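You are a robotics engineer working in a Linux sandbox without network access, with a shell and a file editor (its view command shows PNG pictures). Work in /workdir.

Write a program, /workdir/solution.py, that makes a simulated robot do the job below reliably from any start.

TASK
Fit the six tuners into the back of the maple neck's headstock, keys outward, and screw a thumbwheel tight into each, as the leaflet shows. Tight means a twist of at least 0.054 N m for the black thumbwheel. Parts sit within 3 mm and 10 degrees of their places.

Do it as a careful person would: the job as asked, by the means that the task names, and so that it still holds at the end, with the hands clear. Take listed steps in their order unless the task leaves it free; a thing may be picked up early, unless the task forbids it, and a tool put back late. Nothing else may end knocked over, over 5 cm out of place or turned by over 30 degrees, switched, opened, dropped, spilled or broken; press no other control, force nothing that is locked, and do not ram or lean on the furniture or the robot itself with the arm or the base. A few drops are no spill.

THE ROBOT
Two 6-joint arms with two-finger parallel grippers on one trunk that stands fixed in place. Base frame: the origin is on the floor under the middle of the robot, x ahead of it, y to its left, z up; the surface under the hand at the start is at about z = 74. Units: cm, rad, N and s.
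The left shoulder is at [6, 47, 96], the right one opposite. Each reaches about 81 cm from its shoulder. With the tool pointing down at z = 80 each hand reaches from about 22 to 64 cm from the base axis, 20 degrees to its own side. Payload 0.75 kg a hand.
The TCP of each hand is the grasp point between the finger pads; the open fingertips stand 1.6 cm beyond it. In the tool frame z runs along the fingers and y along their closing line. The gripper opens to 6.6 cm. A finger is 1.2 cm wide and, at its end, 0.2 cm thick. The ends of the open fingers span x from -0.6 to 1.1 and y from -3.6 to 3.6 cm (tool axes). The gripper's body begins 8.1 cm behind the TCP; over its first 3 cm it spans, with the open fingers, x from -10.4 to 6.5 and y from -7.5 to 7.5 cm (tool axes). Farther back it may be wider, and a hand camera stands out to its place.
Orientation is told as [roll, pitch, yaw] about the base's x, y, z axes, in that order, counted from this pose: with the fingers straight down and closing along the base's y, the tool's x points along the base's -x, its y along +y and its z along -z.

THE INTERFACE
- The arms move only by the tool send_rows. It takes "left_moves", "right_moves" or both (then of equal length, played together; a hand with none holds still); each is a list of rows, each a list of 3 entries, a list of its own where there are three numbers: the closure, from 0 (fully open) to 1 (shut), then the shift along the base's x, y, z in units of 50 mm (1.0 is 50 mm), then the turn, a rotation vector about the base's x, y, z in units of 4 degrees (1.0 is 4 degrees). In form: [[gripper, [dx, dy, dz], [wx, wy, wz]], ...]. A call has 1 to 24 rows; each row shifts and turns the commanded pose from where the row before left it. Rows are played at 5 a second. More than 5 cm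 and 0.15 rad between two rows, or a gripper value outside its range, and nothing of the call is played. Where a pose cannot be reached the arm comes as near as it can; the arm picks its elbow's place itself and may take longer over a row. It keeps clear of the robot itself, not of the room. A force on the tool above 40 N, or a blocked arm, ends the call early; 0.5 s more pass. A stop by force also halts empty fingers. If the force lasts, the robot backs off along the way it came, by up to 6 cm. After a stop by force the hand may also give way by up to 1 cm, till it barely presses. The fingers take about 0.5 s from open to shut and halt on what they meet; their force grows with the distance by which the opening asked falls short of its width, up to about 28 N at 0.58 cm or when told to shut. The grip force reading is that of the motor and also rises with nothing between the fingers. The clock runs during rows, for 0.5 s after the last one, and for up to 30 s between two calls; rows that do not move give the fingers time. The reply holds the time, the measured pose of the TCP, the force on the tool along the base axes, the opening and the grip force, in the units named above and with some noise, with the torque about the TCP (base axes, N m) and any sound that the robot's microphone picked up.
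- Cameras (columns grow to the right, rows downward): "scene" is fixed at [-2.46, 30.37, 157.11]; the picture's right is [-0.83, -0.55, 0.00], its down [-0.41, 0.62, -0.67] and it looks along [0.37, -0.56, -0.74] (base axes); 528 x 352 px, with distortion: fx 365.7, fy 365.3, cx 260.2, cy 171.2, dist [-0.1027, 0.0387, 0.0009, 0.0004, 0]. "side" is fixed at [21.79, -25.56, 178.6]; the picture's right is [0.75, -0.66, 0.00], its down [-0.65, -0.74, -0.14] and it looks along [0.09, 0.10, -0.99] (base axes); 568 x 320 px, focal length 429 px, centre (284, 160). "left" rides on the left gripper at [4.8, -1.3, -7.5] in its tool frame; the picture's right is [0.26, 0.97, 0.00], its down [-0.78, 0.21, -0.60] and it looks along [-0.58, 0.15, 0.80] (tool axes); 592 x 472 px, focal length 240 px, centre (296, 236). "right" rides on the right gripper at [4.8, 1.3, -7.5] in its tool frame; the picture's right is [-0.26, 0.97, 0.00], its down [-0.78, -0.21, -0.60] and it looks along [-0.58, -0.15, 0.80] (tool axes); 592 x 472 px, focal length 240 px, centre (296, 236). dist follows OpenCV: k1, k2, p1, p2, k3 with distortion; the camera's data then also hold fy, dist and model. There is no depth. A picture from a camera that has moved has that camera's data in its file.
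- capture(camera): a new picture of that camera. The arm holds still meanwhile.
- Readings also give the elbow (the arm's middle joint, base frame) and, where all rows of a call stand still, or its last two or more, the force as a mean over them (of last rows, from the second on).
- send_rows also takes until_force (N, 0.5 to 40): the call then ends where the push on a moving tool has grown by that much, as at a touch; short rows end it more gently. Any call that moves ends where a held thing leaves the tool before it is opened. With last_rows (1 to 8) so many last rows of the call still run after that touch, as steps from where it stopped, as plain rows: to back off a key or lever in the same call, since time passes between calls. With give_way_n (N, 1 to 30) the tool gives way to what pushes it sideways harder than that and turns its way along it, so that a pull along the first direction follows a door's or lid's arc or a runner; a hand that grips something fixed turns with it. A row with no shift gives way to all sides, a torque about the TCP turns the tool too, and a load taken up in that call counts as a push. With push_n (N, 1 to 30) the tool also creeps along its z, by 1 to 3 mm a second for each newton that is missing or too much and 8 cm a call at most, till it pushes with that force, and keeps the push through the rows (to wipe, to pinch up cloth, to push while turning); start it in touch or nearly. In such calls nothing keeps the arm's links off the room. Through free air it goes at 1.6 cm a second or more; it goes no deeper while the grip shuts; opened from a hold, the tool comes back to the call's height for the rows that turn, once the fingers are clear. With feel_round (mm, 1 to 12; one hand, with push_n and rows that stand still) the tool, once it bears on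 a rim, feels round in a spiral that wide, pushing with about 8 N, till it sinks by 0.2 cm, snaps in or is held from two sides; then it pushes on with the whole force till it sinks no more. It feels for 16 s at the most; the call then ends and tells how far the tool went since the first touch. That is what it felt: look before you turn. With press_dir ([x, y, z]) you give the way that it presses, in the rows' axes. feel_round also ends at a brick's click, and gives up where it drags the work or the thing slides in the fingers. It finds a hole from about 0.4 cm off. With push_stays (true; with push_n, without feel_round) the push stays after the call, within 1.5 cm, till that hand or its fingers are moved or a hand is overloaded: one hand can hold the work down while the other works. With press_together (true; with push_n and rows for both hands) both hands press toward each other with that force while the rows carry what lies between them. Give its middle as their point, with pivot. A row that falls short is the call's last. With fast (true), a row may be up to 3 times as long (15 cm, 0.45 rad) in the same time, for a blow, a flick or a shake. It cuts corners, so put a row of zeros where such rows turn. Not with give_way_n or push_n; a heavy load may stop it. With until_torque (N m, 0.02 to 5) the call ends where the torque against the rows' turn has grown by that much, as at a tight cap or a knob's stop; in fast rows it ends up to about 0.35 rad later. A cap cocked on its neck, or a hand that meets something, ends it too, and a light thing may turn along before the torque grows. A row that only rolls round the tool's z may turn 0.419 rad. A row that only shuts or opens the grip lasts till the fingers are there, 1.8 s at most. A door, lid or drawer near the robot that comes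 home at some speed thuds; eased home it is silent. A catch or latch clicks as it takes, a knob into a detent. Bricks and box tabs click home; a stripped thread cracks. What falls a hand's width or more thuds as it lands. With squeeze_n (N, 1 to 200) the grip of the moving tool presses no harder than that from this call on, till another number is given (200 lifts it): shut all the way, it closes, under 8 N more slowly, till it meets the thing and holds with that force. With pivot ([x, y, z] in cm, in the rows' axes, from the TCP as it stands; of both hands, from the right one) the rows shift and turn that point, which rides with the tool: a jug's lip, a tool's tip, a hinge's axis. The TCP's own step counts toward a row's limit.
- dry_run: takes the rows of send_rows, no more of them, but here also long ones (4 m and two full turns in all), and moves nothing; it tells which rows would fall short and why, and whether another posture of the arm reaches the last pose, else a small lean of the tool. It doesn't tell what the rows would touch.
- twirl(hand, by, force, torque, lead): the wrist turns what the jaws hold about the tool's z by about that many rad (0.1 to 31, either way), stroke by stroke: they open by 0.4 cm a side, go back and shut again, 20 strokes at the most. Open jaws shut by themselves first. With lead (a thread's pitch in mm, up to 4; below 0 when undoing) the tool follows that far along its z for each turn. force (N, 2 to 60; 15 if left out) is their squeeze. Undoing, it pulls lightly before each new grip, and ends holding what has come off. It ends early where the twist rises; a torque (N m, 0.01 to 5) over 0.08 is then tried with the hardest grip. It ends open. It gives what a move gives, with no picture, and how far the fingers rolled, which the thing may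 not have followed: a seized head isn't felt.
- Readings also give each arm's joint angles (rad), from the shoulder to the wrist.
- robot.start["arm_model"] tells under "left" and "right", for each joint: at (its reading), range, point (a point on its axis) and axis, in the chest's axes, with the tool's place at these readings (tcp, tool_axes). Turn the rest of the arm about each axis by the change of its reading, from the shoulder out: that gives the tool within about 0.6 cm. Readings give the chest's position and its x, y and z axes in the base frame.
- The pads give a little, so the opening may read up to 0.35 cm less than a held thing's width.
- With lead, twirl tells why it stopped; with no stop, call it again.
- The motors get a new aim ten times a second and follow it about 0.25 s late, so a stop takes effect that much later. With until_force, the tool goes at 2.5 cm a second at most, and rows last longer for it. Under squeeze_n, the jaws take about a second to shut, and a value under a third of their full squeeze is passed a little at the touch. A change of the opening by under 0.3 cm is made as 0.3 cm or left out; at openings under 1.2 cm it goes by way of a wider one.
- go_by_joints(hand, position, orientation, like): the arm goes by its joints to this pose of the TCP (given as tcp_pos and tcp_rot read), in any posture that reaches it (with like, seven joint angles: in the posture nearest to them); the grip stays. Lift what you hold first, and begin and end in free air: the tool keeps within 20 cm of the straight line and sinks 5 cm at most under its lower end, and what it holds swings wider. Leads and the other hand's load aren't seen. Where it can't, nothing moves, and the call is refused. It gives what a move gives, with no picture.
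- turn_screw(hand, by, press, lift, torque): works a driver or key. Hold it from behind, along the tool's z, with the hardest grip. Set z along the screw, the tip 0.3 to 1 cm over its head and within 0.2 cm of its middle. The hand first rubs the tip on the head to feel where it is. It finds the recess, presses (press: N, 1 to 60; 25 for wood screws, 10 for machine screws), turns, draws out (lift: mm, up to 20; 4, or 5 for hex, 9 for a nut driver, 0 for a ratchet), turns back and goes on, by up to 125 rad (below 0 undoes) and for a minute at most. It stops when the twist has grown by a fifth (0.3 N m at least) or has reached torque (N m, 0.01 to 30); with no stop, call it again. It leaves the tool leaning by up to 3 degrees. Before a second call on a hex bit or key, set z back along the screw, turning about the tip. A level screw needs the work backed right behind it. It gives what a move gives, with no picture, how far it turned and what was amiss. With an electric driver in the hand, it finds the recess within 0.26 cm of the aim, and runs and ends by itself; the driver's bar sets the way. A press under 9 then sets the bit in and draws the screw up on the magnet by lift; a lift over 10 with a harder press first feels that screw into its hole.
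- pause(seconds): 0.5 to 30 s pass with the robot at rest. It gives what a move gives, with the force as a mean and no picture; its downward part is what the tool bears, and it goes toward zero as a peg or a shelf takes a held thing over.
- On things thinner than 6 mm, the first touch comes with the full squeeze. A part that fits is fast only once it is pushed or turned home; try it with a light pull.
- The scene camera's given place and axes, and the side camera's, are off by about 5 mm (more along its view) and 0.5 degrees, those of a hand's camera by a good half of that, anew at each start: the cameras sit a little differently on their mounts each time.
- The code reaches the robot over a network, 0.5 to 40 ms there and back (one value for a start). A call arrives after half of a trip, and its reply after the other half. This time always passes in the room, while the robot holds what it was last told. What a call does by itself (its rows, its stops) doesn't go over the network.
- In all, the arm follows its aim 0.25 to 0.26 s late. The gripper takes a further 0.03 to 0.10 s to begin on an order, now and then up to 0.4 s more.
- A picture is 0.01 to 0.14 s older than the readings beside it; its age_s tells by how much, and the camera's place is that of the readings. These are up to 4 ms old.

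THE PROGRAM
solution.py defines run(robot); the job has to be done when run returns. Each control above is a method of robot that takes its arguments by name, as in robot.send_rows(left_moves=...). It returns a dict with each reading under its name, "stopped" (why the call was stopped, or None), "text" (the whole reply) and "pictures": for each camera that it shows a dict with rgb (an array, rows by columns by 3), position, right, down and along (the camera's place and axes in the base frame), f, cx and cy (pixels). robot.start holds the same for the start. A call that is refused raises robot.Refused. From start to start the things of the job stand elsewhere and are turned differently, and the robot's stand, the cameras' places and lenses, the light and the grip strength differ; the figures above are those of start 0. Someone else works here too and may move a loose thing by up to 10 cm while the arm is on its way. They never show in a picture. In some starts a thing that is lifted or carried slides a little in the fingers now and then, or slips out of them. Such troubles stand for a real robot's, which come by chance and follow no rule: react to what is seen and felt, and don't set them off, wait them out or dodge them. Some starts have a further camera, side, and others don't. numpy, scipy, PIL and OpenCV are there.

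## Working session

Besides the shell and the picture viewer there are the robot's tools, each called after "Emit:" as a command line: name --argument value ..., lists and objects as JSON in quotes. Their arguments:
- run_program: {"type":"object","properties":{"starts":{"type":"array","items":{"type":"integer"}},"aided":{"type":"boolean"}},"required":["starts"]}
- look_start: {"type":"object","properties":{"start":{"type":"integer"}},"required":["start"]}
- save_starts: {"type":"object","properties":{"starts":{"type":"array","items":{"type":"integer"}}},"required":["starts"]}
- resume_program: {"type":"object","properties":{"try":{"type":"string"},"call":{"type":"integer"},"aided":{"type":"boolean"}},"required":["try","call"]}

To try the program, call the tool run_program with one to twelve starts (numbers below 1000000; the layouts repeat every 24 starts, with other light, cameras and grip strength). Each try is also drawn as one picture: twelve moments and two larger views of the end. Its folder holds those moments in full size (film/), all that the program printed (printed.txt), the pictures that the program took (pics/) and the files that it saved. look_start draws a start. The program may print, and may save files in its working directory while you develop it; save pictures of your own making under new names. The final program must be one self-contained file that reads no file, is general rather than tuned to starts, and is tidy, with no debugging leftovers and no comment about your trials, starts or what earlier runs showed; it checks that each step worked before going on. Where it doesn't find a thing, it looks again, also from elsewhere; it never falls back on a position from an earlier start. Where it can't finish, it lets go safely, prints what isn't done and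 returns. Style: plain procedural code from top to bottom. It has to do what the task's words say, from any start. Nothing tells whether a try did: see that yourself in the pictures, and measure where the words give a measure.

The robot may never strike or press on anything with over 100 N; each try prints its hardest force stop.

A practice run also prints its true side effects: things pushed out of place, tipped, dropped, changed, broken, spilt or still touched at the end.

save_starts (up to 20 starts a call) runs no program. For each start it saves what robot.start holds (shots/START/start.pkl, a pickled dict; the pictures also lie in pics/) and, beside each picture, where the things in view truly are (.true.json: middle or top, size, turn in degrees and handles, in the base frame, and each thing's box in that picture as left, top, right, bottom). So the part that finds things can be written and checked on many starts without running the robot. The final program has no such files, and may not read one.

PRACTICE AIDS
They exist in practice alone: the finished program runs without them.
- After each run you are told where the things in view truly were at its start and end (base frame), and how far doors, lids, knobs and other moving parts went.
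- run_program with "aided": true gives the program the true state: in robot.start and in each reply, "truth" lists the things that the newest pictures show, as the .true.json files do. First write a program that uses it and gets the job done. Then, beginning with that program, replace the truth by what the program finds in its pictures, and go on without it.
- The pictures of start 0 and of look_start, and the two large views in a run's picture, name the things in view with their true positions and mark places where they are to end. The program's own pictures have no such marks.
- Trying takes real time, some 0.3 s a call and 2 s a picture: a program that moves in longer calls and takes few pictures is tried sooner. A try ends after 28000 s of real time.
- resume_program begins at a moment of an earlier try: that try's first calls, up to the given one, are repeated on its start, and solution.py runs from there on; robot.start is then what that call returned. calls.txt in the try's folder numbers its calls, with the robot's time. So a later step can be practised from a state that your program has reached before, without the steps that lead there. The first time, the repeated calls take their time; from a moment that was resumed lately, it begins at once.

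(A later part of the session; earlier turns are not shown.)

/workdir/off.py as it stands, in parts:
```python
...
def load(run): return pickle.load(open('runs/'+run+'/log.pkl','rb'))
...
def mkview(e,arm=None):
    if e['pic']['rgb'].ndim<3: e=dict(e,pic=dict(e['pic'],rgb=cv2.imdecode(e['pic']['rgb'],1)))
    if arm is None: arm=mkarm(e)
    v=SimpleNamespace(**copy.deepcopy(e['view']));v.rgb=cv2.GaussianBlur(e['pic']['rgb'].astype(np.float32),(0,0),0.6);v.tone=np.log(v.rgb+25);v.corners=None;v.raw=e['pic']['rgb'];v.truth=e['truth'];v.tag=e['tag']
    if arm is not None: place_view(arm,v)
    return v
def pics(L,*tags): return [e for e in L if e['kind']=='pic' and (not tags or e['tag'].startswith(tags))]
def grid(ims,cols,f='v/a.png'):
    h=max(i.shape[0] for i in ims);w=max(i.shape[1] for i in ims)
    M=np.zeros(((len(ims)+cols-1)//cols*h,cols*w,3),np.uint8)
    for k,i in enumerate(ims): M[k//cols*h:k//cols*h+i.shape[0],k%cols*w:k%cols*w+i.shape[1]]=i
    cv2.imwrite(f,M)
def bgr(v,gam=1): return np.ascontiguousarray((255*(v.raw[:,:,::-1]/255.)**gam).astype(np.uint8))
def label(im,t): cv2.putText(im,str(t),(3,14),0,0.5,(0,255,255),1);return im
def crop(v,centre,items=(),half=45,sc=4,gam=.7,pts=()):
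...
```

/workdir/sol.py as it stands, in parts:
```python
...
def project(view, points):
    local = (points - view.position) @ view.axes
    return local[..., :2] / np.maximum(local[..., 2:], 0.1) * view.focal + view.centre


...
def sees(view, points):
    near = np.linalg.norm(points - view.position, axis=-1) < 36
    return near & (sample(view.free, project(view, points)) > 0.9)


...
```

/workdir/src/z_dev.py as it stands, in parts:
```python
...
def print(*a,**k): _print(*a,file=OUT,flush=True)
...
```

```bash
cd /workdir; cat t55.py; python3 t55.py 027_start12 | cut -c1-200 | head -90
```

```text
from off import *
np.set_printoptions(precision=2)
L=load(sys.argv[1]);prev=None;tot={};cnt=0
for e in L:
    if e['kind']!='go': continue
    A=mkarm(e)
    if prev is not None and e['tag']=='stroke' and A.asked_opening==0 and prev[0].asked_opening==0:
        ang=np.degrees(turn_vector(A.rot@prev[0].rot.T)[2])
        W=lambda e:min([t for t in e['truth'] if t['name'].startswith('black')],key=lambda t:np.linalg.norm(t['centre']-A.point))
        a,b=W(prev[1]),W(e);d=(b['yaw']-a['yaw']+180)%360-180;key=tuple(np.round(np.array(a['centre'][:2])/2.6).astype(int))
        tot[key]=tot.get(key,0)+d
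        m=np.array(e['rd']['right_moment']);m0=np.array(prev[1]['rd']['right_moment'])
        if len(sys.argv)<3 or int(sys.argv[2])<=e['n']<=int(sys.argv[3]): print(e['n'],f"hand{ang:.0f} wheel{d:.0f} tot{tot[key]/360:.2f}",b['centre'],'lag',((A.aim-A.q)*1000).round(),f"mz{m@A.rot[:,2]:.2f} mup{m[2]:.2f}",'F',e['rd']['right_contact_force'])
    prev=(A,e)
454 hand-75 wheel-65 tot-0.18 [57.2, -0.9, 80.3] lag [  5. -25.   0.  -8.   2.  11.] mz-0.07 mup0.25 F [-8.9, -16.5, 0.7]
462 hand-75 wheel-75 tot-0.39 [57.2, -0.9, 80.3] lag [  1. -15. -16.   6.   2.  -4.] mz-0.10 mup0.12 F [-6.5, -10.2, 2.8]
468 hand-75 wheel-75 tot-0.60 [57.1, -0.9, 80.4] lag [  1. -13. -15.   4.   1.  -4.] mz-0.04 mup0.22 F [-11.4, -16.9, 2.5]
476 hand-75 wheel-75 tot-0.81 [57.2, -0.9, 80.3] lag [  2. -15. -11.  -4.  -1.   1.] mz-0.05 mup0.20 F [-12.3, -18.1, 3.0]
483 hand-75 wheel-77 tot-1.02 [57.2, -0.9, 80.4] lag [  3. -13. -10.  -9.  -3.  11.] mz-0.09 mup0.16 F [-12.2, -16.7, 3.9]
488 hand-75 wheel-76 tot-1.23 [57.2, -0.9, 80.2] lag [  1. -14. -23.   7.   7.  -6.] mz-0.00 mup-0.03 F [-3.3, -3.9, 1.0]
495 hand-74 wheel-75 tot-1.44 [57.1, -0.9, 80.2] lag [  2.  -8. -27.  11.  10. -11.] mz0.03 mup0.23 F [-5.3, -9.4, 2.7]
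504 hand-75 wheel-77 tot-1.65 [57.1, -0.9, 80.1] lag [  1. -11. -22.   9.   6.  -7.] mz0.03 mup-0.05 F [-2.5, -4.0, 0.9]
518 hand-75 wheel-81 tot-1.88 [57.2, -0.9, 80.2] lag [  1. -18. -10.  -2.  -2.   1.] mz-0.13 mup0.23 F [-14.7, -19.7, 3.3]
540 hand-76 wheel-77 tot-2.09 [57.3, -0.9, 80.2] lag [  3. -16.  -7.   2.  -4.  -4.] mz0.04 mup-0.24 F [2.1, 2.1, 4.2]
547 hand-75 wheel-76 tot-2.30 [57.2, -0.9, 80.1] lag [  1. -13. -23.  12.   5.  -9.] mz-0.01 mup-0.15 F [-1.2, -0.2, 0.9]
557 hand-76 wheel-78 tot-2.52 [57.3, -0.9, 80.2] lag [  3. -12. -17.   2.   1.  -1.] mz-0.06 mup0.21 F [-13.7, -18.0, 3.1]
576 hand-76 wheel-79 tot-2.74 [57.2, -0.9, 80.1] lag [  4. -15.  -5.  -3.  -6.  -0.] mz-0.06 mup-0.06 F [-1.9, -2.6, 2.9]
583 hand-75 wheel-74 tot-2.94 [57.3, -0.8, 80.2] lag [  5. -19.  -5.  -2.  -3.   7.] mz-0.07 mup0.23 F [-12.9, -18.8, 5.4]
592 hand-75 wheel-21 tot-3.00 [57.0, -0.9, 80.0] lag [  3. -23.  -5.  -4.  -4.  10.] mz-0.09 mup0.16 F [-5.2, -9.8, 1.2]
600 hand-75 wheel-3 tot-3.01 [56.9, -0.8, 80.0] lag [  4. -23.  -2. -12.  -3.  15.] mz-0.07 mup0.27 F [-8.9, -15.2, 3.0]
650 hand-95 wheel-89 tot-0.25 [57.0, -4.8, 80.3] lag [  5. -18. -14.  -5.   3.   9.] mz-0.06 mup0.21 F [-11.7, -16.1, 1.2]
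659 hand-95 wheel-97 tot-0.52 [57.1, -4.8, 80.3] lag [  4. -19. -11.  -2.  -2.   2.] mz-0.10 mup0.25 F [-12.0, -17.1, 0.7]
670 hand-95 wheel-95 tot-0.78 [57.0, -4.8, 80.2] lag [  4. -20.  -8.  -6.  -4.   7.] mz-0.06 mup0.20 F [-11.5, -16.8, 0.8]
680 hand-95 wheel-94 tot-1.04 [57.1, -4.8, 80.3] lag [  5. -17.  -7.  -8.  -5.   9.] mz-0.12 mup0.22 F [-14.3, -20.4, 2.3]
689 hand-95 wheel-96 tot-1.31 [57.1, -4.8, 80.2] lag [  4. -16.  -8.  -5.  -6.   4.] mz-0.08 mup0.22 F [-12.6, -19.5, 1.8]
698 hand-95 wheel-95 tot-1.57 [57.1, -4.8, 80.2] lag [  4. -14. -12.  -2.  -2.   1.] mz-0.09 mup0.21 F [-11.7, -17.0, 1.0]
705 hand-95 wheel-92 tot-1.83 [57.0, -4.8, 80.2] lag [  3. -10. -21.   1.   5.  -3.] mz-0.03 mup0.13 F [-7.6, -12.7, 1.8]
714 hand-95 wheel-97 tot-2.10 [57.1, -4.8, 80.2] lag [  3. -13. -18.   4.   4.  -3.] mz-0.11 mup0.21 F [-8.9, -14.0, 1.6]
722 hand-95 wheel-98 tot-2.37 [57.1, -4.8, 80.1] lag [  3. -18. -12.   2.   1.   2.] mz-0.04 mup0.17 F [-9.5, -12.0, 1.5]
733 hand-95 wheel-88 tot-2.61 [57.0, -4.8, 80.1] lag [  3. -13. -14.   8.   1.  -5.] mz-0.08 mup0.02 F [-3.1, -7.1, 2.9]
749 hand-94 wheel-94 tot-2.88 [57.2, -4.8, 80.1] lag [  4. -14. -17.   4.   2.  -2.] mz-0.06 mup0.11 F [-4.1, -6.3, 1.6]
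758 hand-95 wheel-47 tot-3.01 [57.0, -4.7, 80.0] lag [  4. -13. -21.   1.   4.  -2.] mz-0.07 mup0.33 F [-8.0, -13.4, 0.5]
768 hand-95 wheel-5 tot-3.02 [56.9, -4.7, 80.0] lag [  4. -21.  -6.  -4.  -6.   8.] mz-0.10 mup-0.07 F [1.3, 0.2, 2.2]
776 hand-95 wheel-2 tot-3.02 [56.9, -4.7, 80.0] lag [  5. -19. -14.   1.   5.   5.] mz-0.06 mup-0.10 F [5.6, 6.8, 0.8]
784 hand-95 wheel-4 tot-3.04 [56.8, -4.7, 80.1] lag [  6. -19. -11.  -2.   3.   6.] mz-0.15 mup0.35 F [-10.3, -16.7, 0.3]
804 hand-95 wheel-3 tot-3.04 [56.9, -4.7, 80.0] lag [  4. -14. -24.   9.  10.   2.] mz-0.19 mup0.40 F [-8.6, -13.0, 0.4]
813 hand-95 wheel-4 tot-3.06 [56.8, -4.7, 80.1] lag [  5. -22.  -4.  -7.  -5.  12.] mz-0.10 mup-0.01 F [-2.6, -5.0, -0.1]
822 hand-95 wheel-2 tot-3.06 [56.9, -4.7, 80.0] lag [  5. -23.  -5.   1.  -3.   6.] mz-0.11 mup0.21 F [2.8, 1.7, 0.3]
833 hand-95 wheel-2 tot-3.07 [56.9, -4.7, 80.0] lag [  5. -19. -13.  -0.   3.   1.] mz-0.14 mup0.31 F [-3.8, -6.9, -0.5]
841 hand-95 wheel-2 tot-3.07 [56.8, -4.7, 80.1] lag [  7. -21.  -4.  -6.  -3.   9.] mz-0.09 mup0.20 F [-4.6, -7.4, -1.4]
891 hand-35 wheel-35 tot-0.10 [56.9, -8.7, 80.3] lag [  4.  -5. -33.  -6.   7.   3.] mz-0.01 mup-0.12 F [6.3, 9.4, 5.4]
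898 hand-36 wheel-35 tot-0.19 [56.9, -8.7, 80.4] lag [  7.  -6. -24. -16.   1.  11.] mz-0.04 mup0.22 F [-16.5, -21.4, 1.1]
904 hand-35 wheel-36 tot-0.29 [56.9, -8.7, 80.3] lag [  4.  -5. -31.  -7.   6.   7.] mz-0.07 mup0.24 F [-1.4, -2.1, 1.9]
913 hand-35 wheel-35 tot-0.39 [57.0, -8.7, 80.3] lag [  5. -20.   0.  -6. -13.  12.] mz-0.05 mup0.02 F [-11.0, -14.3, 2.7]
918 hand-35 wheel-34 tot-0.49 [57.0, -8.7, 80.3] lag [  5. -14. -17.  -2.   1.   1.] mz-0.08 mup-0.08 F [-1.1, -2.8, 1.6]
924 hand-35 wheel-37 tot-0.59 [57.0, -8.7, 80.3] lag [  3. -16. -12.  -0.  -4.   4.] mz-0.09 mup-0.20 F [3.4, 3.0, 3.1]
929 hand-35 wheel-34 tot-0.68 [57.0, -8.7, 80.2] lag [  3. -17. -14.   3.  -2.   1.] mz-0.04 mup-0.15 F [7.6, 9.6, 2.4]
935 hand-35 wheel-36 tot-0.78 [56.9, -8.7, 80.3] lag [  2. -13. -23.  -1.   2.   0.] mz-0.07 mup0.21 F [-15.6, -21.2, 0.7]
942 hand-35 wheel-36 tot-0.88 [57.0, -8.7, 80.2] lag [  4. -18.  -8.   4.  -4.   4.] mz-0.14 mup0.22 F [-14.3, -18.4, 1.1]
953 hand-35 wheel-36 tot-0.98 [57.0, -8.7, 80.2] lag [  2. -17. -14.   1.  -1.   2.] mz-0.13 mup0.12 F [-10.0, -12.0, 3.3]
961 hand-35 wheel-29 tot-1.06 [57.0, -8.7, 80.2] lag [  3. -12. -23.   3.   4.   6.] mz-0.15 mup0.25 F [-13.7, -18.7, 2.3]
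966 hand-35 wheel-34 tot-1.16 [57.0, -8.7, 80.2] lag [  1. -13. -20.   5.   2.   3.] mz-0.10 mup0.21 F [-14.6, -16.0, 1.9]
972 hand-35 wheel-35 tot-1.26 [57.0, -8.7, 80.2] lag [  2. -17. -11.   3.  -6.   2.] mz-0.15 mup0.23 F [-13.6, -17.5, 3.3]
977 hand-35 wheel-34 tot-1.35 [57.0, -8.7, 80.2] lag [  2.  -8. -32.   2.   8.  -8.] mz-0.08 mup0.25 F [-13.5, -18.0, 1.4]
984 hand-36 wheel-34 tot-1.44 [57.0, -8.7, 80.2] lag [  3. -13. -19.   2.  -0.  -6.] mz-0.09 mup-0.21 F [4.2, 6.7, 2.9]
990 hand-35 wheel-35 tot-1.54 [57.0, -8.7, 80.2] lag [  0. -14. -21.   3.   2.  -1.] mz-0.07 mup-0.21 F [1.8, 4.3, 2.8]
995 hand-35 wheel-33 tot-1.63 [57.0, -8.7, 80.1] lag [ -1.  -8. -35.  14.  10. -14.] mz-0.04 mup-0.27 F [12.6, 16.8, 3.4]
1004 hand-35 wheel-33 tot-1.73 [57.0, -8.7, 80.2] lag [  3. -18. -11.   4.  -4.   4.] mz-0.09 mup0.08 F [-0.5, 0.3, 3.8]
1014 hand-35 wheel-37 tot-1.83 [57.1, -8.7, 80.2] lag [  4. -21.  -3.  -3.  -8.   6.] mz-0.13 mup0.18 F [-17.6, -23.5, 3.5]
1023 hand-35 wheel-34 tot-1.92 [57.0, -8.7, 80.2] lag [  2. -23.   2.  -1. -12.  11.] mz-0.08 mup-0.01 F [-2.1, -3.0, 1.8]
1029 hand-35 wheel-33 tot-2.01 [57.0, -8.7, 80.1] lag [  3. -14. -19.  -1.   1.   2.] mz-0.08 mup0.07 F [-3.8, -6.6, 2.0]
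1038 hand-35 wheel-40 tot-2.12 [57.0, -8.7, 80.1] lag [  2. -18. -17.   0.   3.   3.] mz-0.07 mup0.03 F [-4.5, -5.8, 1.8]
1046 hand-35 wheel-33 tot-2.22 [57.0, -8.6, 80.1] lag [  1. -24.  -8.   4.  -5.   5.] mz-0.10 mup0.03 F [-6.0, -7.9, 1.7]
1058 hand-35 wheel-30 tot-2.30 [57.0, -8.6, 80.1] lag [  6. -25.   5.  -4. -16.  13.] mz-0.09 mup-0.20 F [2.5, 3.2, 4.9]
1064 hand-35 wheel-31 tot-2.39 [57.0, -8.6, 80.1] lag [  1. -21.  -9.   9.  -8.   2.] mz0.03 mup-0.21 F [11.8, 15.3, 3.4]
1070 hand-35 wheel-40 tot-2.50 [57.0, -8.6, 80.1] lag [  2. -24.  -6.   2.  -8.   2.] mz-0.13 mup-0.20 F [7.2, 9.4, 1.7]
1075 hand-35 wheel-34 tot-2.59 [57.1, -8.6, 80.1] lag [  1. -19. -17.   8.  -0.  -1.] mz-0.10 mup-0.09 F [8.0, 11.7, 3.0]
1083 hand-35 wheel-32 tot-2.68 [57.1, -8.6, 80.1] lag [  4. -16. -13.  -1.  -4.   0.] mz-0.09 mup-0.18 F [4.1, 5.8, 3.9]
1093 hand-35 wheel-37 tot-2.78 [57.1, -8.6, 80.1] lag [  4. -25.   6.  -4. -15.  12.] mz-0.12 mup0.22 F [-18.7, -24.3, 1.6]
1098 hand-35 wheel-33 tot-2.88 [57.1, -8.6, 80.1] lag [  3. -24.   2.  -3. -14.   7.] mz-0.09 mup0.19 F [-19.5, -24.5, 2.2]
1105 hand-34 wheel-29 tot-2.96 [57.1, -8.6, 80.1] lag [  4. -21.  -6.   4.  -4.   7.] mz-0.08 mup0.01 F [-8.8, -9.5, 4.4]
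1110 hand-35 wheel-25 tot-3.02 [57.0, -8.6, 80.2] lag [  4. -20.  -2.  -3. -11.   7.] mz-0.07 mup0.00 F [-7.8, -12.3, 2.0]
1115 hand-35 wheel-18 tot-3.08 [57.0, -8.6, 80.0] lag [  6. -19. -15.   2.   3.   8.] mz-0.20 mup0.03 F [4.5, 4.5, 2.8]
1121 hand-35 wheel-1 tot-3.08 [56.9, -8.6, 80.0] lag [  5. -22.  -5.  -5.  -7.  10.] mz-0.13 mup0.12 F [-5.0, -9.5, 0.9]
1126 hand-35 wheel-4 tot-3.09 [56.9, -8.6, 80.0] lag [  7. -22.  -6.  -9.  -5.   8.] mz-0.15 mup0.00 F [1.5, 0.4, 0.9]
1135 hand-35 wheel-3 tot-3.10 [56.9, -8.5, 80.0] lag [  8. -27.   7.  -6. -12.  15.] mz-0.14 mup0.24 F [-13.0, -19.3, 1.3]
1141 hand-35 wheel-1 tot-3.10 [56.9, -8.5, 80.0] lag [  7. -30.  10.  -4. -13.  17.] mz-0.17 mup0.29 F [-17.3, -24.0, 1.0]
1198 hand-95 wheel-93 tot-0.26 [51.5, -0.6, 80.3] lag [  3. -13. -17.   3.   4.  -3.] mz-0.05 mup0.08 F [-2.8, -5.0, 1.4]
1205 hand-95 wheel-95 tot-0.52 [51.7, -0.5, 80.3] lag [  4. -14. -10.  -1.  -0.  10.] mz-0.06 mup0.16 F [-9.4, -13.6, 2.9]
1213 hand-95 wheel-100 tot-0.80 [51.7, -0.5, 80.3] lag [  3. -15.  -9.   1.  -1.   5.] mz-0.09 mup0.22 F [-8.7, -14.5, 1.9]
1221 hand-95 wheel-96 tot-1.07 [51.7, -0.5, 80.3] lag [  3. -17.  -8.  -1.  -2.   7.] mz-0.06 mup0.16 F [-11.6, -20.3, 1.0]
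1228 hand-94 wheel-90 tot-1.32 [51.7, -0.5, 80.2] lag [  4. -17. -10.   2.   3.  10.] mz-0.09 mup-0.03 F [-5.4, -7.4, 2.9]
1240 hand-95 wheel-96 tot-1.58 [51.6, -0.5, 80.2] lag [  3. -11. -18.   5.   8.  -2.] mz-0.06 mup-0.03 F [2.5, 2.4, 2.5]
1257 hand-95 wheel-97 tot-1.85 [51.7, -0.5, 80.3] lag [  3. -18.  -6.   1.  -5.   3.] mz-0.04 mup0.20 F [-10.6, -19.3, 1.9]
1263 hand-95 wheel-93 tot-2.11 [51.7, -0.4, 80.3] lag [  4. -22.   1. -11.  -8.  14.] mz-0.04 mup-0.13 F [-4.3, -5.9, 1.2]
1271 hand-95 wheel-95 tot-2.38 [51.7, -0.4, 80.1] lag [  3. -21.  -9.  -4.  -1.   9.] mz-0.13 mup0.23 F [-11.9, -18.5, 0.4]
1278 hand-95 wheel-98 tot-2.65 [51.8, -0.4, 80.1] lag [  3. -21.  -5.  -1.  -2.   7.] mz-0.06 mup0.20 F [-10.8, -17.2, 0.8]
1286 hand-95 wheel-93 tot-2.91 [51.7, -0.4, 80.1] lag [  3. -16.  -8.   2.  -1.  -1.] mz0.01 mup-0.18 F [0.2, 0.7, 2.1]
1302 hand-95 wheel-37 tot-3.01 [51.5, -0.5, 80.0] lag [  8. -20.  -5. -10.  -2.  15.] mz-0.16 mup0.34 F [-9.6, -19.5, 1.0]
1309 hand-95 wheel-7 tot-3.03 [51.4, -0.5, 80.0] lag [  8. -23.  -0. -12.  -4.  17.] mz-0.10 mup0.05 F [-2.6, -7.8, -0.2]
1317 hand-95 wheel-6 tot-3.04 [51.5, -0.5, 80.0] lag [  8. -26.   5. -16.  -6.  22.] mz-0.07 mup0.08 F [-6.1, -11.1, 1.5]
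1325 hand-95 wheel-5 tot-3.06 [51.6, -0.4, 80.0] lag [  7. -27.   3.  -0.  -1.  12.] mz-0.08 mup0.29 F [-5.5, -11.0, 2.1]
1378 hand-111 wheel-111 tot-0.31 [51.7, -4.4, 80.3] lag [  3. -14. -14.   2.   2.  -0.] mz-0.05 mup0.05 F [-12.4, -16.5, 0.9]
1387 hand-110 wheel-108 tot-0.61 [51.7, -4.4, 80.3] lag [  5. -13. -18.  -3.   5.   2.] mz-0.08 mup0.20 F [-11.0, -15.5, 1.2]
```

```bash
cd /workdir; for s in 12 0 4; do grep -A1 "review:" runs/027_start$s/out.txt | grep -B1 "^        w" | grep -v "^--" | paste - - | sed -E 's/head.*n=[0-9]+//' | cut -c1-230; done
```

```text
[450 750s c3] review: 2  t*[55.99 -0.54 78.69] y-90 t0 s0.67 |true[ 0.1   0.06 -0.08] y-91 t0	        w*[55.99 -0.54 80.29] y-0 t1 s0.90 |true[0.05 0.05 0.01] y-133 t0
[534 916s c2] review: 2  t*[56.15 -0.45 78.6 ] y-91 t1 s0.63 |true[ 0.12  0.09 -0.02] y-92 t0	        w*[56.14 -0.44 80.11] y0 t1 s0.89 |true[ 0.09  0.05 -0.01] y-94 t0
[570 985s c2] review: 2  t*[56.15 -0.38 78.63] y-91 t1 s0.65 |true[ 0.04  0.02 -0.02] y-92 t0	        w*[56.13 -0.38 80.  ] y-0 t1 s0.84 |true[ 0.1  -0.01  0.1 ] y35 t0
[609 1064s c2] review: 2  t*[55.92 -0.37 78.58] y-94 t1 s0.66 |true[ 0.03  0.09 -0.  ] y-94 t0	        w*[55.92 -0.36 79.99] y-0 t1 s0.90 |true[0.01 0.08 0.01] y-138 t0
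[640 1116s c2] review: 1  t*[55.97 -4.31 78.65] y-91 t0 s0.66 |true[ 0.01  0.05 -0.05] y-92 t0	        w*[55.94 -4.34 80.25] y0 t1 s0.84 |true[-0.01 -0.05  0.05] y109 t0
[742 1318s c2] review: 1  t*[56.06 -4.23 78.66] y-92 t0 s0.73 |true[ 0.01  0.   -0.06] y-92 t0	        w*[56.04 -4.27 80.07] y0 t1 s0.89 |true[-0.01 -0.01  0.03] y-113 t0
[796 1429s c2] review: 1  t*[55.92 -4.19 78.7 ] y-93 t3 s0.65 |true[ 0.02  0.09 -0.16] y-93 t0	        w*[55.87 -4.21 80.04] y0 t0 s0.77 |true[ 0.07  0.02 -0.04] y107 t0
[850 1533s c2] review: 1  t*[55.98 -4.17 78.66] y-92 t1 s0.68 |true[-0.01  0.03 -0.07] y-92 t0	        w*[55.95 -4.2  80.02] y0 t0 s0.87 |true[-0.02  0.01 -0.02] y108 t0
[885 1593s c3] review: 0  t*[55.9  -8.22 78.61] y-90 t1 s0.72 |true[ 0.08  0.04 -0.01] y-90 t0	        w*[55.9  -8.25 80.22] y0 t0 s0.89 |true[0.04 0.06 0.08] y59 t0
[1054 1872s c2] review: 0  t*[56.01 -8.15 78.63] y-92 t1 s0.72 |true[ 0.07  0.01 -0.03] y-92 t0	        w*[56.   -8.18 80.06] y-0 t0 s0.91 |true[ 0.04 -0.01  0.04] y-2 t0
[1149 2039s c2] review: 0  t*[55.91 -8.06 78.66] y-94 t0 s0.71 |true[ 0.06  0.08 -0.05] y-94 t0	        w*[55.89 -8.08 80.01] y-0 t0 s0.91 |true[ 0.04 -0.   -0.01] y55 t0
[1188 2097s c2] review: 5  b*[50.5  -0.13 78.67] y-90 t1 s0.74 |true[ 0.09  0.14 -0.09] y-90 t0	        w*[50.5  -0.12 80.28] y-0 t0 s0.89 |true[0.04 0.03 0.02] y-118 t0
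[1251 2223s c2] review: 5  b*[50.55 -0.06 78.67] y-91 t1 s0.76 |true[ 0.03  0.05 -0.07] y-91 t0	        w*[50.54 -0.06 80.13] y0 t0 s0.92 |true[ 0.1   0.07 -0.03] y29 t0
[1297 2325s c3] review: 5  b*[50.68  0.03 78.66] y-91 t1 s0.75 |true[ 0.    0.05 -0.07] y-91 t0	        w*[50.68  0.05 80.02] y0 t1 s0.91 |true[ 0.06  0.07 -0.02] y-87 t0
[1336 2408s c3] review: 5  b*[50.55  0.07 78.66] y-95 t1 s0.73 |true[ 0.01  0.13 -0.08] y-94 t0	        w*[50.54  0.08 80.03] y0 t0 s0.92 |true[ 0.1   0.03 -0.03] y-123 t0
[1371 2468s c2] review: 4  b*[50.61 -3.9  78.65] y-92 t1 s0.75 |true[ 0.07  0.08 -0.06] y-91 t0	        w*[50.6  -3.89 80.26] y0 t0 s0.91 |true[0.03 0.   0.04] y157 t0
[1468 2664s c2] review: 4  b*[50.64 -3.88 78.67] y-92 t1 s0.76 |true[ 0.04  0.06 -0.08] y-91 t0	        w*[50.63 -3.86 80.05] y0 t0 s0.92 |true[0.1  0.08 0.05] y-107 t0
[1517 2760s c2] review: 4  b*[50.57 -3.85 78.63] y-94 t1 s0.74 |true[-0.02  0.06 -0.02] y-94 t0	        w*[50.57 -3.84 79.97] y-0 t0 s0.92 |true[0.07 0.05 0.03] y154 t0
[1551 2817s c2] review: 3  b*[50.58 -7.86 78.64] y-91 t0 s0.81 |true[-0.01  0.05 -0.04] y-91 t0	        w*[50.58 -7.84 80.22] y0 t0 s0.89 |true[0.06 0.06 0.08] y-87 t0
[1631 2986s c3] review: 3  b*[50.59 -7.83 78.66] y-93 t0 s0.79 |true[-0.02  0.07 -0.06] y-93 t0	        w*[50.57 -7.83 80.07] y0 t0 s0.92 |true[0.07 0.05 0.03] y175 t0
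[1677 3090s c2] review: 3  b*[50.55 -7.87 78.68] y-95 t1 s0.79 |true[-0.    0.07 -0.08] y-94 t0	        w*[50.54 -7.84 80.02] y-0 t0 s0.93 |true[ 0.09  0.05 -0.02] y-92 t0
[371 576s c1] review: 2  t*[56.89 -0.93 78.54] y-89 t2 s0.65 |true[-0.01  0.05  0.04] y-89 t0	        w*[56.9  -0.93 80.17] y0 t1 s0.85 |true[0.03 0.   0.13] y-129 t0
[442 721s c2] review: 2  t*[56.93 -0.92 78.64] y-91 t1 s0.69 |true[ 0.04  0.01 -0.05] y-91 t0	        w*[56.92 -0.92 80.11] y0 t1 s0.91 |true[ 0.   -0.01 -0.01] y-42 t0
[480 792s c2] review: 2  t*[56.97 -0.87 78.61] y-91 t1 s0.67 |true[ 0.1   0.08 -0.02] y-92 t0	        w*[56.97 -0.88 80.03] y0 t1 s0.88 |true[0.05 0.06 0.07] y77 t0
[501 828s c1] review: 2  t*[56.94 -0.86 78.61] y-92 t1 s0.68 |true[ 0.03  0.07 -0.02] y-92 t0	        w*[56.93 -0.86 80.01] y-0 t1 s0.90 |true[-0.01  0.04  0.09] y0 t0
[527 878s c2] review: 2  t*[56.92 -0.84 78.55] y-94 t1 s0.62 |true[0.02 0.02 0.03] y-94 t0	        w*[56.91 -0.86 79.98] y-0 t0 s0.86 |true[0.02 0.03 0.02] y-135 t0
[562 953s c1] review: 2  t*[56.78 -0.84 78.61] y-94 t0 s0.65 |true[ 0.07  0.01 -0.02] y-94 t0	        w*[56.77 -0.84 79.99] y-0 t1 s0.90 |true[0.06 0.02 0.01] y-135 t0
[594 1002s c2] review: 1  t*[56.81 -4.83 78.62] y-90 t1 s0.69 |true[ 0.06  0.   -0.03] y-90 t0	        w*[56.79 -4.86 80.24] y0 t0 s0.88 |true[0.04 0.03 0.06] y53 t0
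[634 1087s c1] review: 1  t*[56.89 -4.83 78.63] y-91 t1 s0.70 |true[ 0.07  0.03 -0.03] y-92 t0	        w*[56.88 -4.83 80.16] y-0 t0 s0.89 |true[0.04 0.01 0.04] y74 t0
[655 1133s c2] review: 1  t*[56.88 -4.81 78.61] y-92 t1 s0.70 |true[ 0.08  0.04 -0.02] y-92 t0	        w*[56.86 -4.84 80.13] y0 t0 s0.86 |true[0.06 0.02 0.07] y-95 t0
[737 1301s c2] review: 1  t*[56.72 -4.8  78.64] y-94 t1 s0.69 |true[ 0.04  0.07 -0.04] y-94 t0	        w*[56.71 -4.81 79.99] y-0 t0 s0.93 |true[ 0.01 -0.01  0.01] y49 t0
[781 1374s c1] review: 0  t*[56.79 -8.8  78.61] y-92 t0 s0.69 |true[-0.02  0.01 -0.02] y-92 t0	        w*[56.78 -8.81 80.22] y0 t0 s0.89 |true[ 0.04 -0.01  0.08] y74 t0
[855 1537s c2] review: 0  t*[56.82 -8.72 78.64] y-92 t1 s0.64 |true[ 0.04  0.03 -0.05] y-92 t0	        w*[56.81 -8.75 80.08] y-0 t0 s0.87 |true[0.01 0.03 0.02] y-57 t0
[920 1664s c2] review: 0  t*[56.69 -8.75 78.68] y-94 t0 s0.67 |true[ 0.06  0.03 -0.08] y-94 t0	        w*[56.71 -8.76 80.  ] y0 t0 s0.90 |true[ 0.01  0.04 -0.  ] y72 t0
[954 1718s c2] review: 5  b*[51.32 -0.78 78.65] y-91 t0 s0.75 |true[ 0.05  0.03 -0.04] y-91 t0	        w*[51.32 -0.78 80.23] y0 t0 s0.89 |true[0.   0.06 0.07] y117 t0
[1040 1895s c2] review: 5  b*[51.37 -0.78 78.62] y-91 t0 s0.72 |true[-0.    0.03 -0.03] y-91 t0	        w*[51.37 -0.78 80.03] y0 t0 s0.92 |true[0.06 0.06 0.07] y-17 t0
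[1084 1982s c2] review: 5  b*[51.32 -0.77 78.63] y-95 t0 s0.73 |true[ 0.02  0.04 -0.03] y-94 t0	        w*[51.32 -0.77 79.97] y0 t1 s0.93 |true[0.   0.05 0.03] y113 t0
[1155 2092s c2] review: 4  b*[51.38 -4.75 78.64] y-90 t0 s0.76 |true[-0.01  0.02 -0.04] y-90 t0	        w*[51.38 -4.75 80.23] y-0 t0 s0.89 |true[0.05 0.03 0.07] y-112 t0
[1237 2261s c3] review: 4  b*[51.41 -4.71 78.62] y-91 t1 s0.75 |true[-0.05  0.05 -0.02] y-91 t0	        w*[51.42 -4.71 80.01] y-0 t0 s0.91 |true[ 0.01 -0.01  0.09] y95 t0
[1269 2329s c2] review: 4  b*[51.38 -4.72 78.64] y-95 t0 s0.74 |true[-0.04  0.08 -0.05] y-94 t0	        w*[51.38 -4.72 80.  ] y-0 t0 s0.91 |true[0.05 0.   0.  ] y-116 t0
[383 628s c2] review: 2  t*[57.01 -1.51 78.56] y-89 t0 s0.54 |true[0.04 0.05 0.05] y-89 t0	        w*[57.04 -1.52 80.13] y0 t0 s0.72 |true[ 0.04 -0.    0.17] y-27 t0
[459 790s c2] review: 2  t*[57.2  -1.42 78.61] y-91 t2 s0.53 |true[0.05 0.02 0.04] y-92 t0	        w*[57.21 -1.43 79.97] y0 t0 s0.79 |true[-0.03  0.01  0.13] y0 t0
[526 892s c2] review: 1  t*[57.21 -5.43 78.6 ] y-91 t1 s0.56 |true[0.03 0.03 0.02] y-91 t0	        w*[57.23 -5.45 80.17] y-0 t0 s0.81 |true[-0.05  0.02  0.13] y34 t0
[597 1046s c1] review: 1  t*[57.21 -5.4  78.59] y-91 t1 s0.60 |true[ 0.02 -0.01  0.01] y-92 t0	        w*[57.2  -5.41 79.99] y-0 t0 s0.87 |true[-0.01 -0.02  0.11] y91 t0
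[623 1105s c1] review: 1  t*[57.18 -5.38 78.64] y-92 t1 s0.51 |true[ 0.05  0.   -0.01] y-92 t0	        w*[57.17 -5.43 79.94] y-0 t1 s0.71 |true[0.01 0.   0.16] y-157 t0
[659 1158s c1] review: 0  t*[57.25 -9.35 78.5 ] y-91 t1 s0.59 |true[-0.03  0.06  0.08] y-90 t0	        w*[57.2  -9.41 80.13] y0 t0 s0.81 |true[-0.01 -0.02  0.17] y95 t0
[723 1304s c2] review: 0  t*[57.23 -9.36 78.58] y-93 t1 s0.61 |true[-0.02  0.11  0.02] y-92 t0	        w*[57.21 -9.41 80.01] y0 t0 s0.82 |true[-0.02 -0.02  0.09] y29 t0
[757 1356s c2] review: 5  b*[51.8  -1.35 78.53] y-91 t1 s0.62 |true[ 0.02 -0.02  0.07] y-91 t0	        w*[51.82 -1.4  80.12] y-0 t0 s0.79 |true[-0.04 -0.03  0.18] y-32 t0
[831 1505s c2] review: 5  b*[51.84 -1.31 78.54] y-92 t0 s0.61 |true[-0.02 -0.06  0.07] y-91 t0	        w*[51.87 -1.33 79.98] y0 t0 s0.81 |true[0.01 0.   0.12] y-32 t0
[914 1631s c3] review: 4  b*[51.8  -5.4  78.56] y-92 t0 s0.68 |true[0.01 0.03 0.04] y-92 t0	        w*[51.78 -5.41 80.18] y-0 t0 s0.79 |true[ 0.   -0.02  0.12] y-40 t0
[951 1709s c3] review: 4  b*[51.79 -5.36 78.57] y-92 t0 s0.67 |true[0.03 0.08 0.04] y-91 t0	        w*[51.79 -5.37 80.08] y0 t0 s0.81 |true[0.09 0.04 0.12] y-11 t0
[1007 1826s c3] review: 4  b*[51.83 -5.36 78.6 ] y-93 t1 s0.67 |true[-0.03  0.06  0.03] y-92 t0	        w*[51.8  -5.37 79.97] y0 t0 s0.83 |true[-0.02  0.05  0.13] y161 t0
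```

```bash
cd /workdir; for s in 0 4; do echo == $s; grep -n "survey\|MARK\|carry: None" runs/027_start$s/out.txt | tail -22 | cut -c1-150; done; tail -30 runs/027_start4/out.txt | cut -c1-150
```

```text
== 0
182:[1114 2024s c8] survey: [[36.5, -5.8, 77.2], [38.0, -27.1, 75.6]]
187:[1114 2024s c10] next_step: MARK 333113
196:[1155 2092s c6] next_step: MARK 333123
200:[1237 2261s c3] next_step: MARK 333123
204:[1269 2329s c2] next_step: MARK 333133
206:[1275 2341s c1] next_step: MARK 333133
210:[1285 2363s c5] next_step: MARK 333133
214:[1296 2386s c5] next_step: MARK 333133
218:[1304 2399s c7] next_step: MARK 333133
220:!! 1324 survey 2436.3 ['the right upper arm leant on something, up to 42 N', 'hardest press of base, trunk or arm so far: 39 N', 'stops so far: 1'
221:!! 1328 survey 2444.5 ['hardest press of base, trunk or arm so far: 39 N', 'stops so far: 1']
222:!! 1330 survey 2446.4 ['hardest press of base, trunk or arm so far: 39 N', 'stops so far: 1']
223:!! 1332 survey 2448.4 ['hardest press of base, trunk or arm so far: 39 N', 'stops so far: 1']
224:!! 1334 survey 2450.5 ['hardest press of base, trunk or arm so far: 39 N', 'stops so far: 1']
225:!! 1336 survey 2452.7 ['hardest press of base, trunk or arm so far: 39 N', 'stops so far: 1']
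226:!! 1338 survey 2455.0 ['hardest press of base, trunk or arm so far: 39 N', 'stops so far: 1']
227:!! 1340 survey 2457.6 ['hardest press of base, trunk or arm so far: 39 N', 'stops so far: 1']
228:!! 1342 survey 2460.1 ['hardest press of base, trunk or arm so far: 39 N', 'stops so far: 1']
229:[1343 2460s c6] survey: [[36.6, -5.9, 77.2], [37.9, -26.9, 75.6]]
231:[1343 2460s c12] next_step: MARK 333133
241:[1355 2491s c3] next_step: MARK 333133
251:[1366 2515s c3] next_step: MARK 333133
== 4
147:[757 1356s c4] next_step: MARK 333112
151:[831 1505s c2] next_step: MARK 333113
157:[857 1545s c0] carry: None h42 l13 s0
158:[882 1573s c7] survey: [[39.5, -3.3, 77.2], [38.3, -27.6, 75.6]]
160:[882 1573s c9] next_step: MARK 333113
169:[914 1631s c6] next_step: MARK 333123
175:[951 1709s c3] next_step: MARK 333123
179:[1007 1826s c4] next_step: MARK 333133
180:[1032 1858s c6] survey: [[39.8, -3.1, 77.2], [38.3, -27.3, 75.6]]
182:[1032 1858s c6] next_step: MARK 333133
183:[1056 1892s c7] survey: [[39.5, -3.1, 77.2], [38.0, -27.6, 75.6]]
185:[1056 1892s c7] next_step: MARK 333133
186:[1080 1928s c6] survey: [[39.5, -3.3, 77.2], [38.3, -27.6, 75.6]]
188:[1080 1928s c7] next_step: MARK 333133
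189:[1104 1963s c6] survey: [[39.8, -3.1, 77.2], [38.3, -27.3, 75.6]]
191:[1104 1963s c6] next_step: MARK 333133
192:[1129 1998s c7] survey: [[39.5, -3.1, 77.2], [38.0, -27.6, 75.6]]
194:[1129 1998s c7] next_step: MARK 333133
195:[1153 2034s c6] survey: [[39.5, -3.3, 77.2], [38.3, -27.6, 75.6]]
197:[1153 2034s c6] next_step: MARK 333133
198:[1177 2068s c6] survey: [[39.8, -3.1, 77.2], [38.3, -27.3, 75.6]]
200:[1177 2068s c6] next_step: MARK 333133
[944 1698s c0] move_to: FAILED off[0.32 0.12 0.66]
[945 1700s c0] stroke: FAILED
[951 1709s c3] review: 4 head[54.54 -5.35] true[array([54.38, -5.43])] n=0 b*[51.79 -5.36 78.57] y-92 t0 s0.67 |true[0.03 0.08 0.04] y-91 t0
        w*[51.79 -5.37 80.08] y0 t0 s0.81 |true[0.09 0.04 0.12] y-11 t0
[951 1709s c3] next_step: MARK 333123
[951 1709s c0] plan_strokes: l30 [102.26  -7.74]
[1007 1826s c3] review: 4 head[54.54 -5.35] true[array([54.38, -5.43])] n=0 b*[51.83 -5.36 78.6 ] y-93 t1 s0.67 |true[-0.03  0.06  0.03] y-92 t0
        w*[51.8  -5.37 79.97] y0 t0 s0.83 |true[-0.02  0.05  0.13] y161 t0
[1007 1826s c4] next_step: MARK 333133
[1032 1858s c6] survey: [[39.8, -3.1, 77.2], [38.3, -27.3, 75.6]]
     w[ 48.65 -26.81  74.59] y-104 t50 s0.65 |true[ 0.03 -0.02  0.11] y-34 t48
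[1032 1858s c6] next_step: MARK 333133
[1056 1892s c7] survey: [[39.5, -3.1, 77.2], [38.0, -27.6, 75.6]]
     w[ 48.58 -26.84  74.57] y-114 t49 s0.60 |true[0.11 0.01 0.13] y-34 t48
[1056 1892s c7] next_step: MARK 333133
[1080 1928s c6] survey: [[39.5, -3.3, 77.2], [38.3, -27.6, 75.6]]
     w[ 48.47 -26.93  74.62] y-112 t50 s0.58 |true[0.21 0.1  0.08] y-34 t48
[1080 1928s c7] next_step: MARK 333133
[1104 1963s c6] survey: [[39.8, -3.1, 77.2], [38.3, -27.3, 75.6]]
     w[ 48.66 -26.8   74.57] y-106 t50 s0.67 |true[ 0.02 -0.03  0.13] y-34 t48
[1104 1963s c6] next_step: MARK 333133
[1129 1998s c7] survey: [[39.5, -3.1, 77.2], [38.0, -27.6, 75.6]]
     w[ 48.53 -26.87  74.54] y-102 t47 s0.60 |true[0.16 0.05 0.16] y-34 t48
[1129 1998s c7] next_step: MARK 333133
[1153 2034s c6] survey: [[39.5, -3.3, 77.2], [38.3, -27.6, 75.6]]
     w[ 48.47 -26.91  74.67] y-112 t51 s0.58 |true[0.21 0.08 0.03] y-34 t48
[1153 2034s c6] next_step: MARK 333133
[1177 2068s c6] survey: [[39.8, -3.1, 77.2], [38.3, -27.3, 75.6]]
     w[ 48.63 -26.81  74.61] y-115 t51 s0.68 |true[ 0.05 -0.02  0.09] y-34 t48
[1177 2068s c6] next_step: MARK 333133
```

```bash
cd /workdir; cat > t61.py <<'E'
from off import *
import json
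L=load('027_start4');P=[e for e in pics(L,'survey') if 1153<e['n']<=1177]
V=[mkview(e) for e in P];b=P[-1]['bench']
ims=[]
for v in V:
    if sees(v,np.array([[50,-27,75.]]))[0] or sees(v,np.array([[52,-42,75.]]))[0]: ims.append(bgr(v,.8)[:380])
print(len(ims));grid(ims[:4],2)
for t in P[-1]['truth']: 
    if 'tuner' not in t['name']: print(t)
E
python3 t61.py; python3 - <<'E'
import json,glob
T={}
for f in glob.glob('/workdir/shots/4/pics/*.true.json'):
    for t in json.load(open(f))['things']: T[t['name'],tuple(t['centre'])]=t
for t in T.values():
    if 'tuner' not in t['name'] and 'black' not in t['name']: print(t['name'],t['centre'],t.get('size'),t['yaw'])
E
```

```text
4
{'name': 'black thumbwheel', 'centre': [57.1, -0.8, 80.1], 'size': [1.9, 1.9, 1.6], 'yaw': 0.0, 'tilt': 0, 'foot_top_z': [79.3, 80.9]}
{'name': 'black thumbwheel', 'centre': [51.7, -4.7, 80.1], 'size': [1.9, 1.9, 1.6], 'yaw': 161.0, 'tilt': 0, 'foot_top_z': [79.3, 80.9]}
{'name': 'black thumbwheel', 'centre': [48.6, -26.2, 74.7], 'size': [1.9, 1.9, 1.6], 'yaw': -34.0, 'tilt': 48, 'foot_top_z': [73.2, 76.1]}
{'name': 'black thumbwheel', 'centre': [57.1, -4.7, 80.1], 'size': [1.9, 1.9, 1.6], 'yaw': -157.0, 'tilt': 0, 'foot_top_z': [79.2, 80.9]}
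{'name': 'black thumbwheel', 'centre': [57.1, -8.7, 80.1], 'size': [1.9, 1.9, 1.6], 'yaw': 29.0, 'tilt': 0, 'foot_top_z': [79.3, 80.9]}
{'name': 'black thumbwheel', 'centre': [51.8, -0.7, 80.1], 'size': [1.9, 1.9, 1.6], 'yaw': -32.0, 'tilt': 0, 'foot_top_z': [79.3, 80.9]}
{'name': 'maple guitar neck', 'centre': [54.3, -29.0, 77.6], 'size': [64.5, 8.4, 2.7], 'yaw': -90.0, 'tilt': 0, 'foot_top_z': [76.2, 78.9]}
{'name': 'thumbwheel block', 'centre': [38.4, -27.0, 74.8], 'size': [13.2, 8.0, 1.6], 'yaw': -90.0, 'tilt': 0, 'foot_top_z': [74.0, 75.6]}
{'name': 'brown carton right bottom flap', 'centre': [34.8, 39.0, 74.4], 'handles': [[31.8, 41.4, 74.4]], 'moves': 'turns', 'axis': [0.0, 1.0, -0.03], 'pivot': [38.6, 39.0, 74.4], 'now': -0.0, 'shut_open': [90.0, 0.0]}
{'name': 'brown carton back bottom flap', 'centre': [34.4, 42.5, 75.1], 'handles': [[31.4, 38.9, 75.1]], 'moves': 'turns', 'axis': [0.0, -1.0, 0.0], 'pivot': [38.2, 42.5, 75.1], 'now': 0.0, 'shut_open': [90.0, 0.0]}
thumbwheel block [38.3, -27.0, 74.8] [13.2, 8.0, 1.6] -90.0
maple guitar neck [54.3, -29.2, 77.6] [64.5, 8.4, 2.7] -90.0
red tape gun [45.7, 19.4, 76.9] [30.7, 12.5, 5.8] 2.0
```

View /workdir/v/a.png

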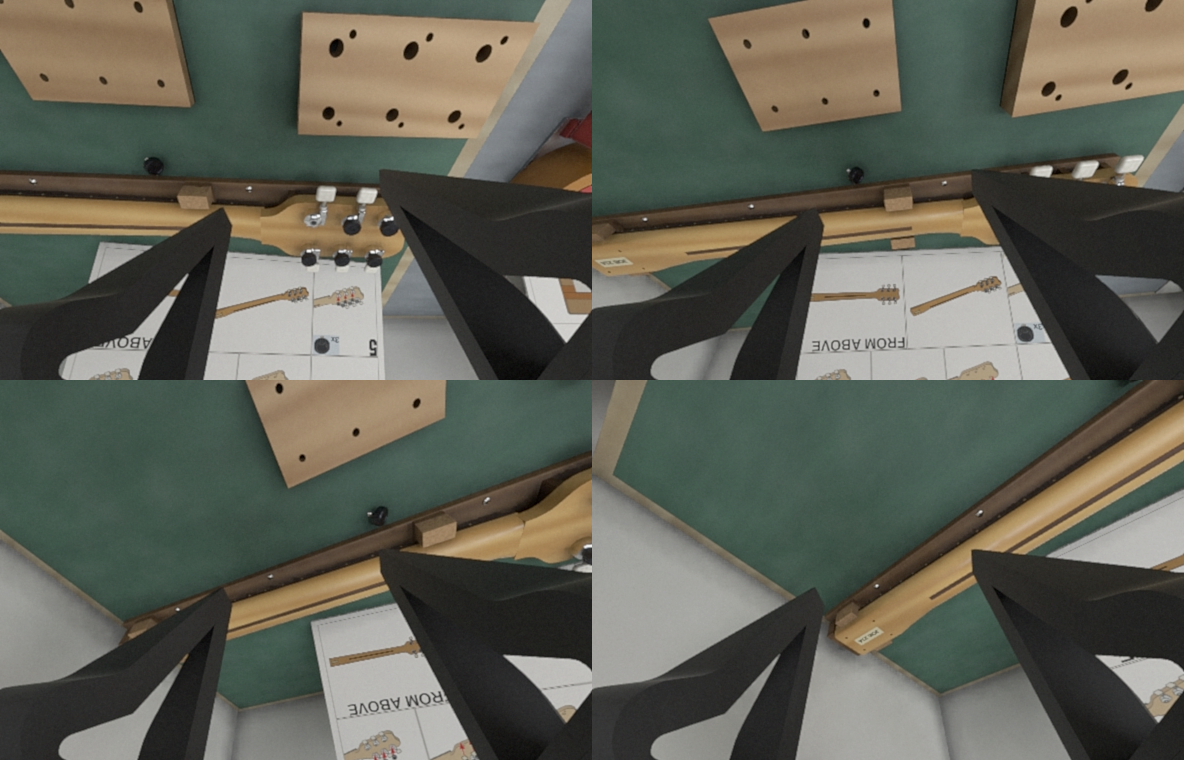

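```bash
cd /workdir; cat > t62.py <<'E'
from off import *
L=load('027_start4');P=[e for e in pics(L,'survey') if 1104<e['n']<=1177]
V=[mkview(e) for e in P];b=P[-1]['bench'];H=b.head.point;print(H)
def box(x,y,z): return np.array([[H[0]+a,H[1]+c,d] for a in x for c in y for d in z])
B=eval(sys.argv[1]);tg=np.array(eval(sys.argv[2]))+[H[0],H[1],0]
C=sorted([v for v in V if sees(v,tg[None])[0]],key=lambda v:np.linalg.norm(v.position-tg))
ims=[]
for v in C[:6]:
    im=crop(v,tg,half=55,sc=4,gam=.55);cen=project(v,tg).round()
    for bb in B:
        X=box(*bb)
        for i in range(8):
            for j in range(i):
                if bin(i^j).count('1')==1:
                    S=np.linspace(X[i],X[j],30);S=S[((S-v.position)@v.axes)[:,2]>3]
                    if len(S)>1: cv2.polylines(im,[np.int32(((project(v,S)-cen+55.5)*4-.5)*8)],False,(0,0,255),1,cv2.LINE_AA,3)
    ims.append(label(im,(v.position-H*[1,1,0]).round()))
grid(ims,3)
E
python3 t62.py "[((-4.7,4.7),(-57,8),(74,75.2)),((-4,-2.4),(-18.5,-15.5),(75.2,77.8))]" "[-4,-18,76]"
```

```text
[54.536 -5.345 78.6  ]
```

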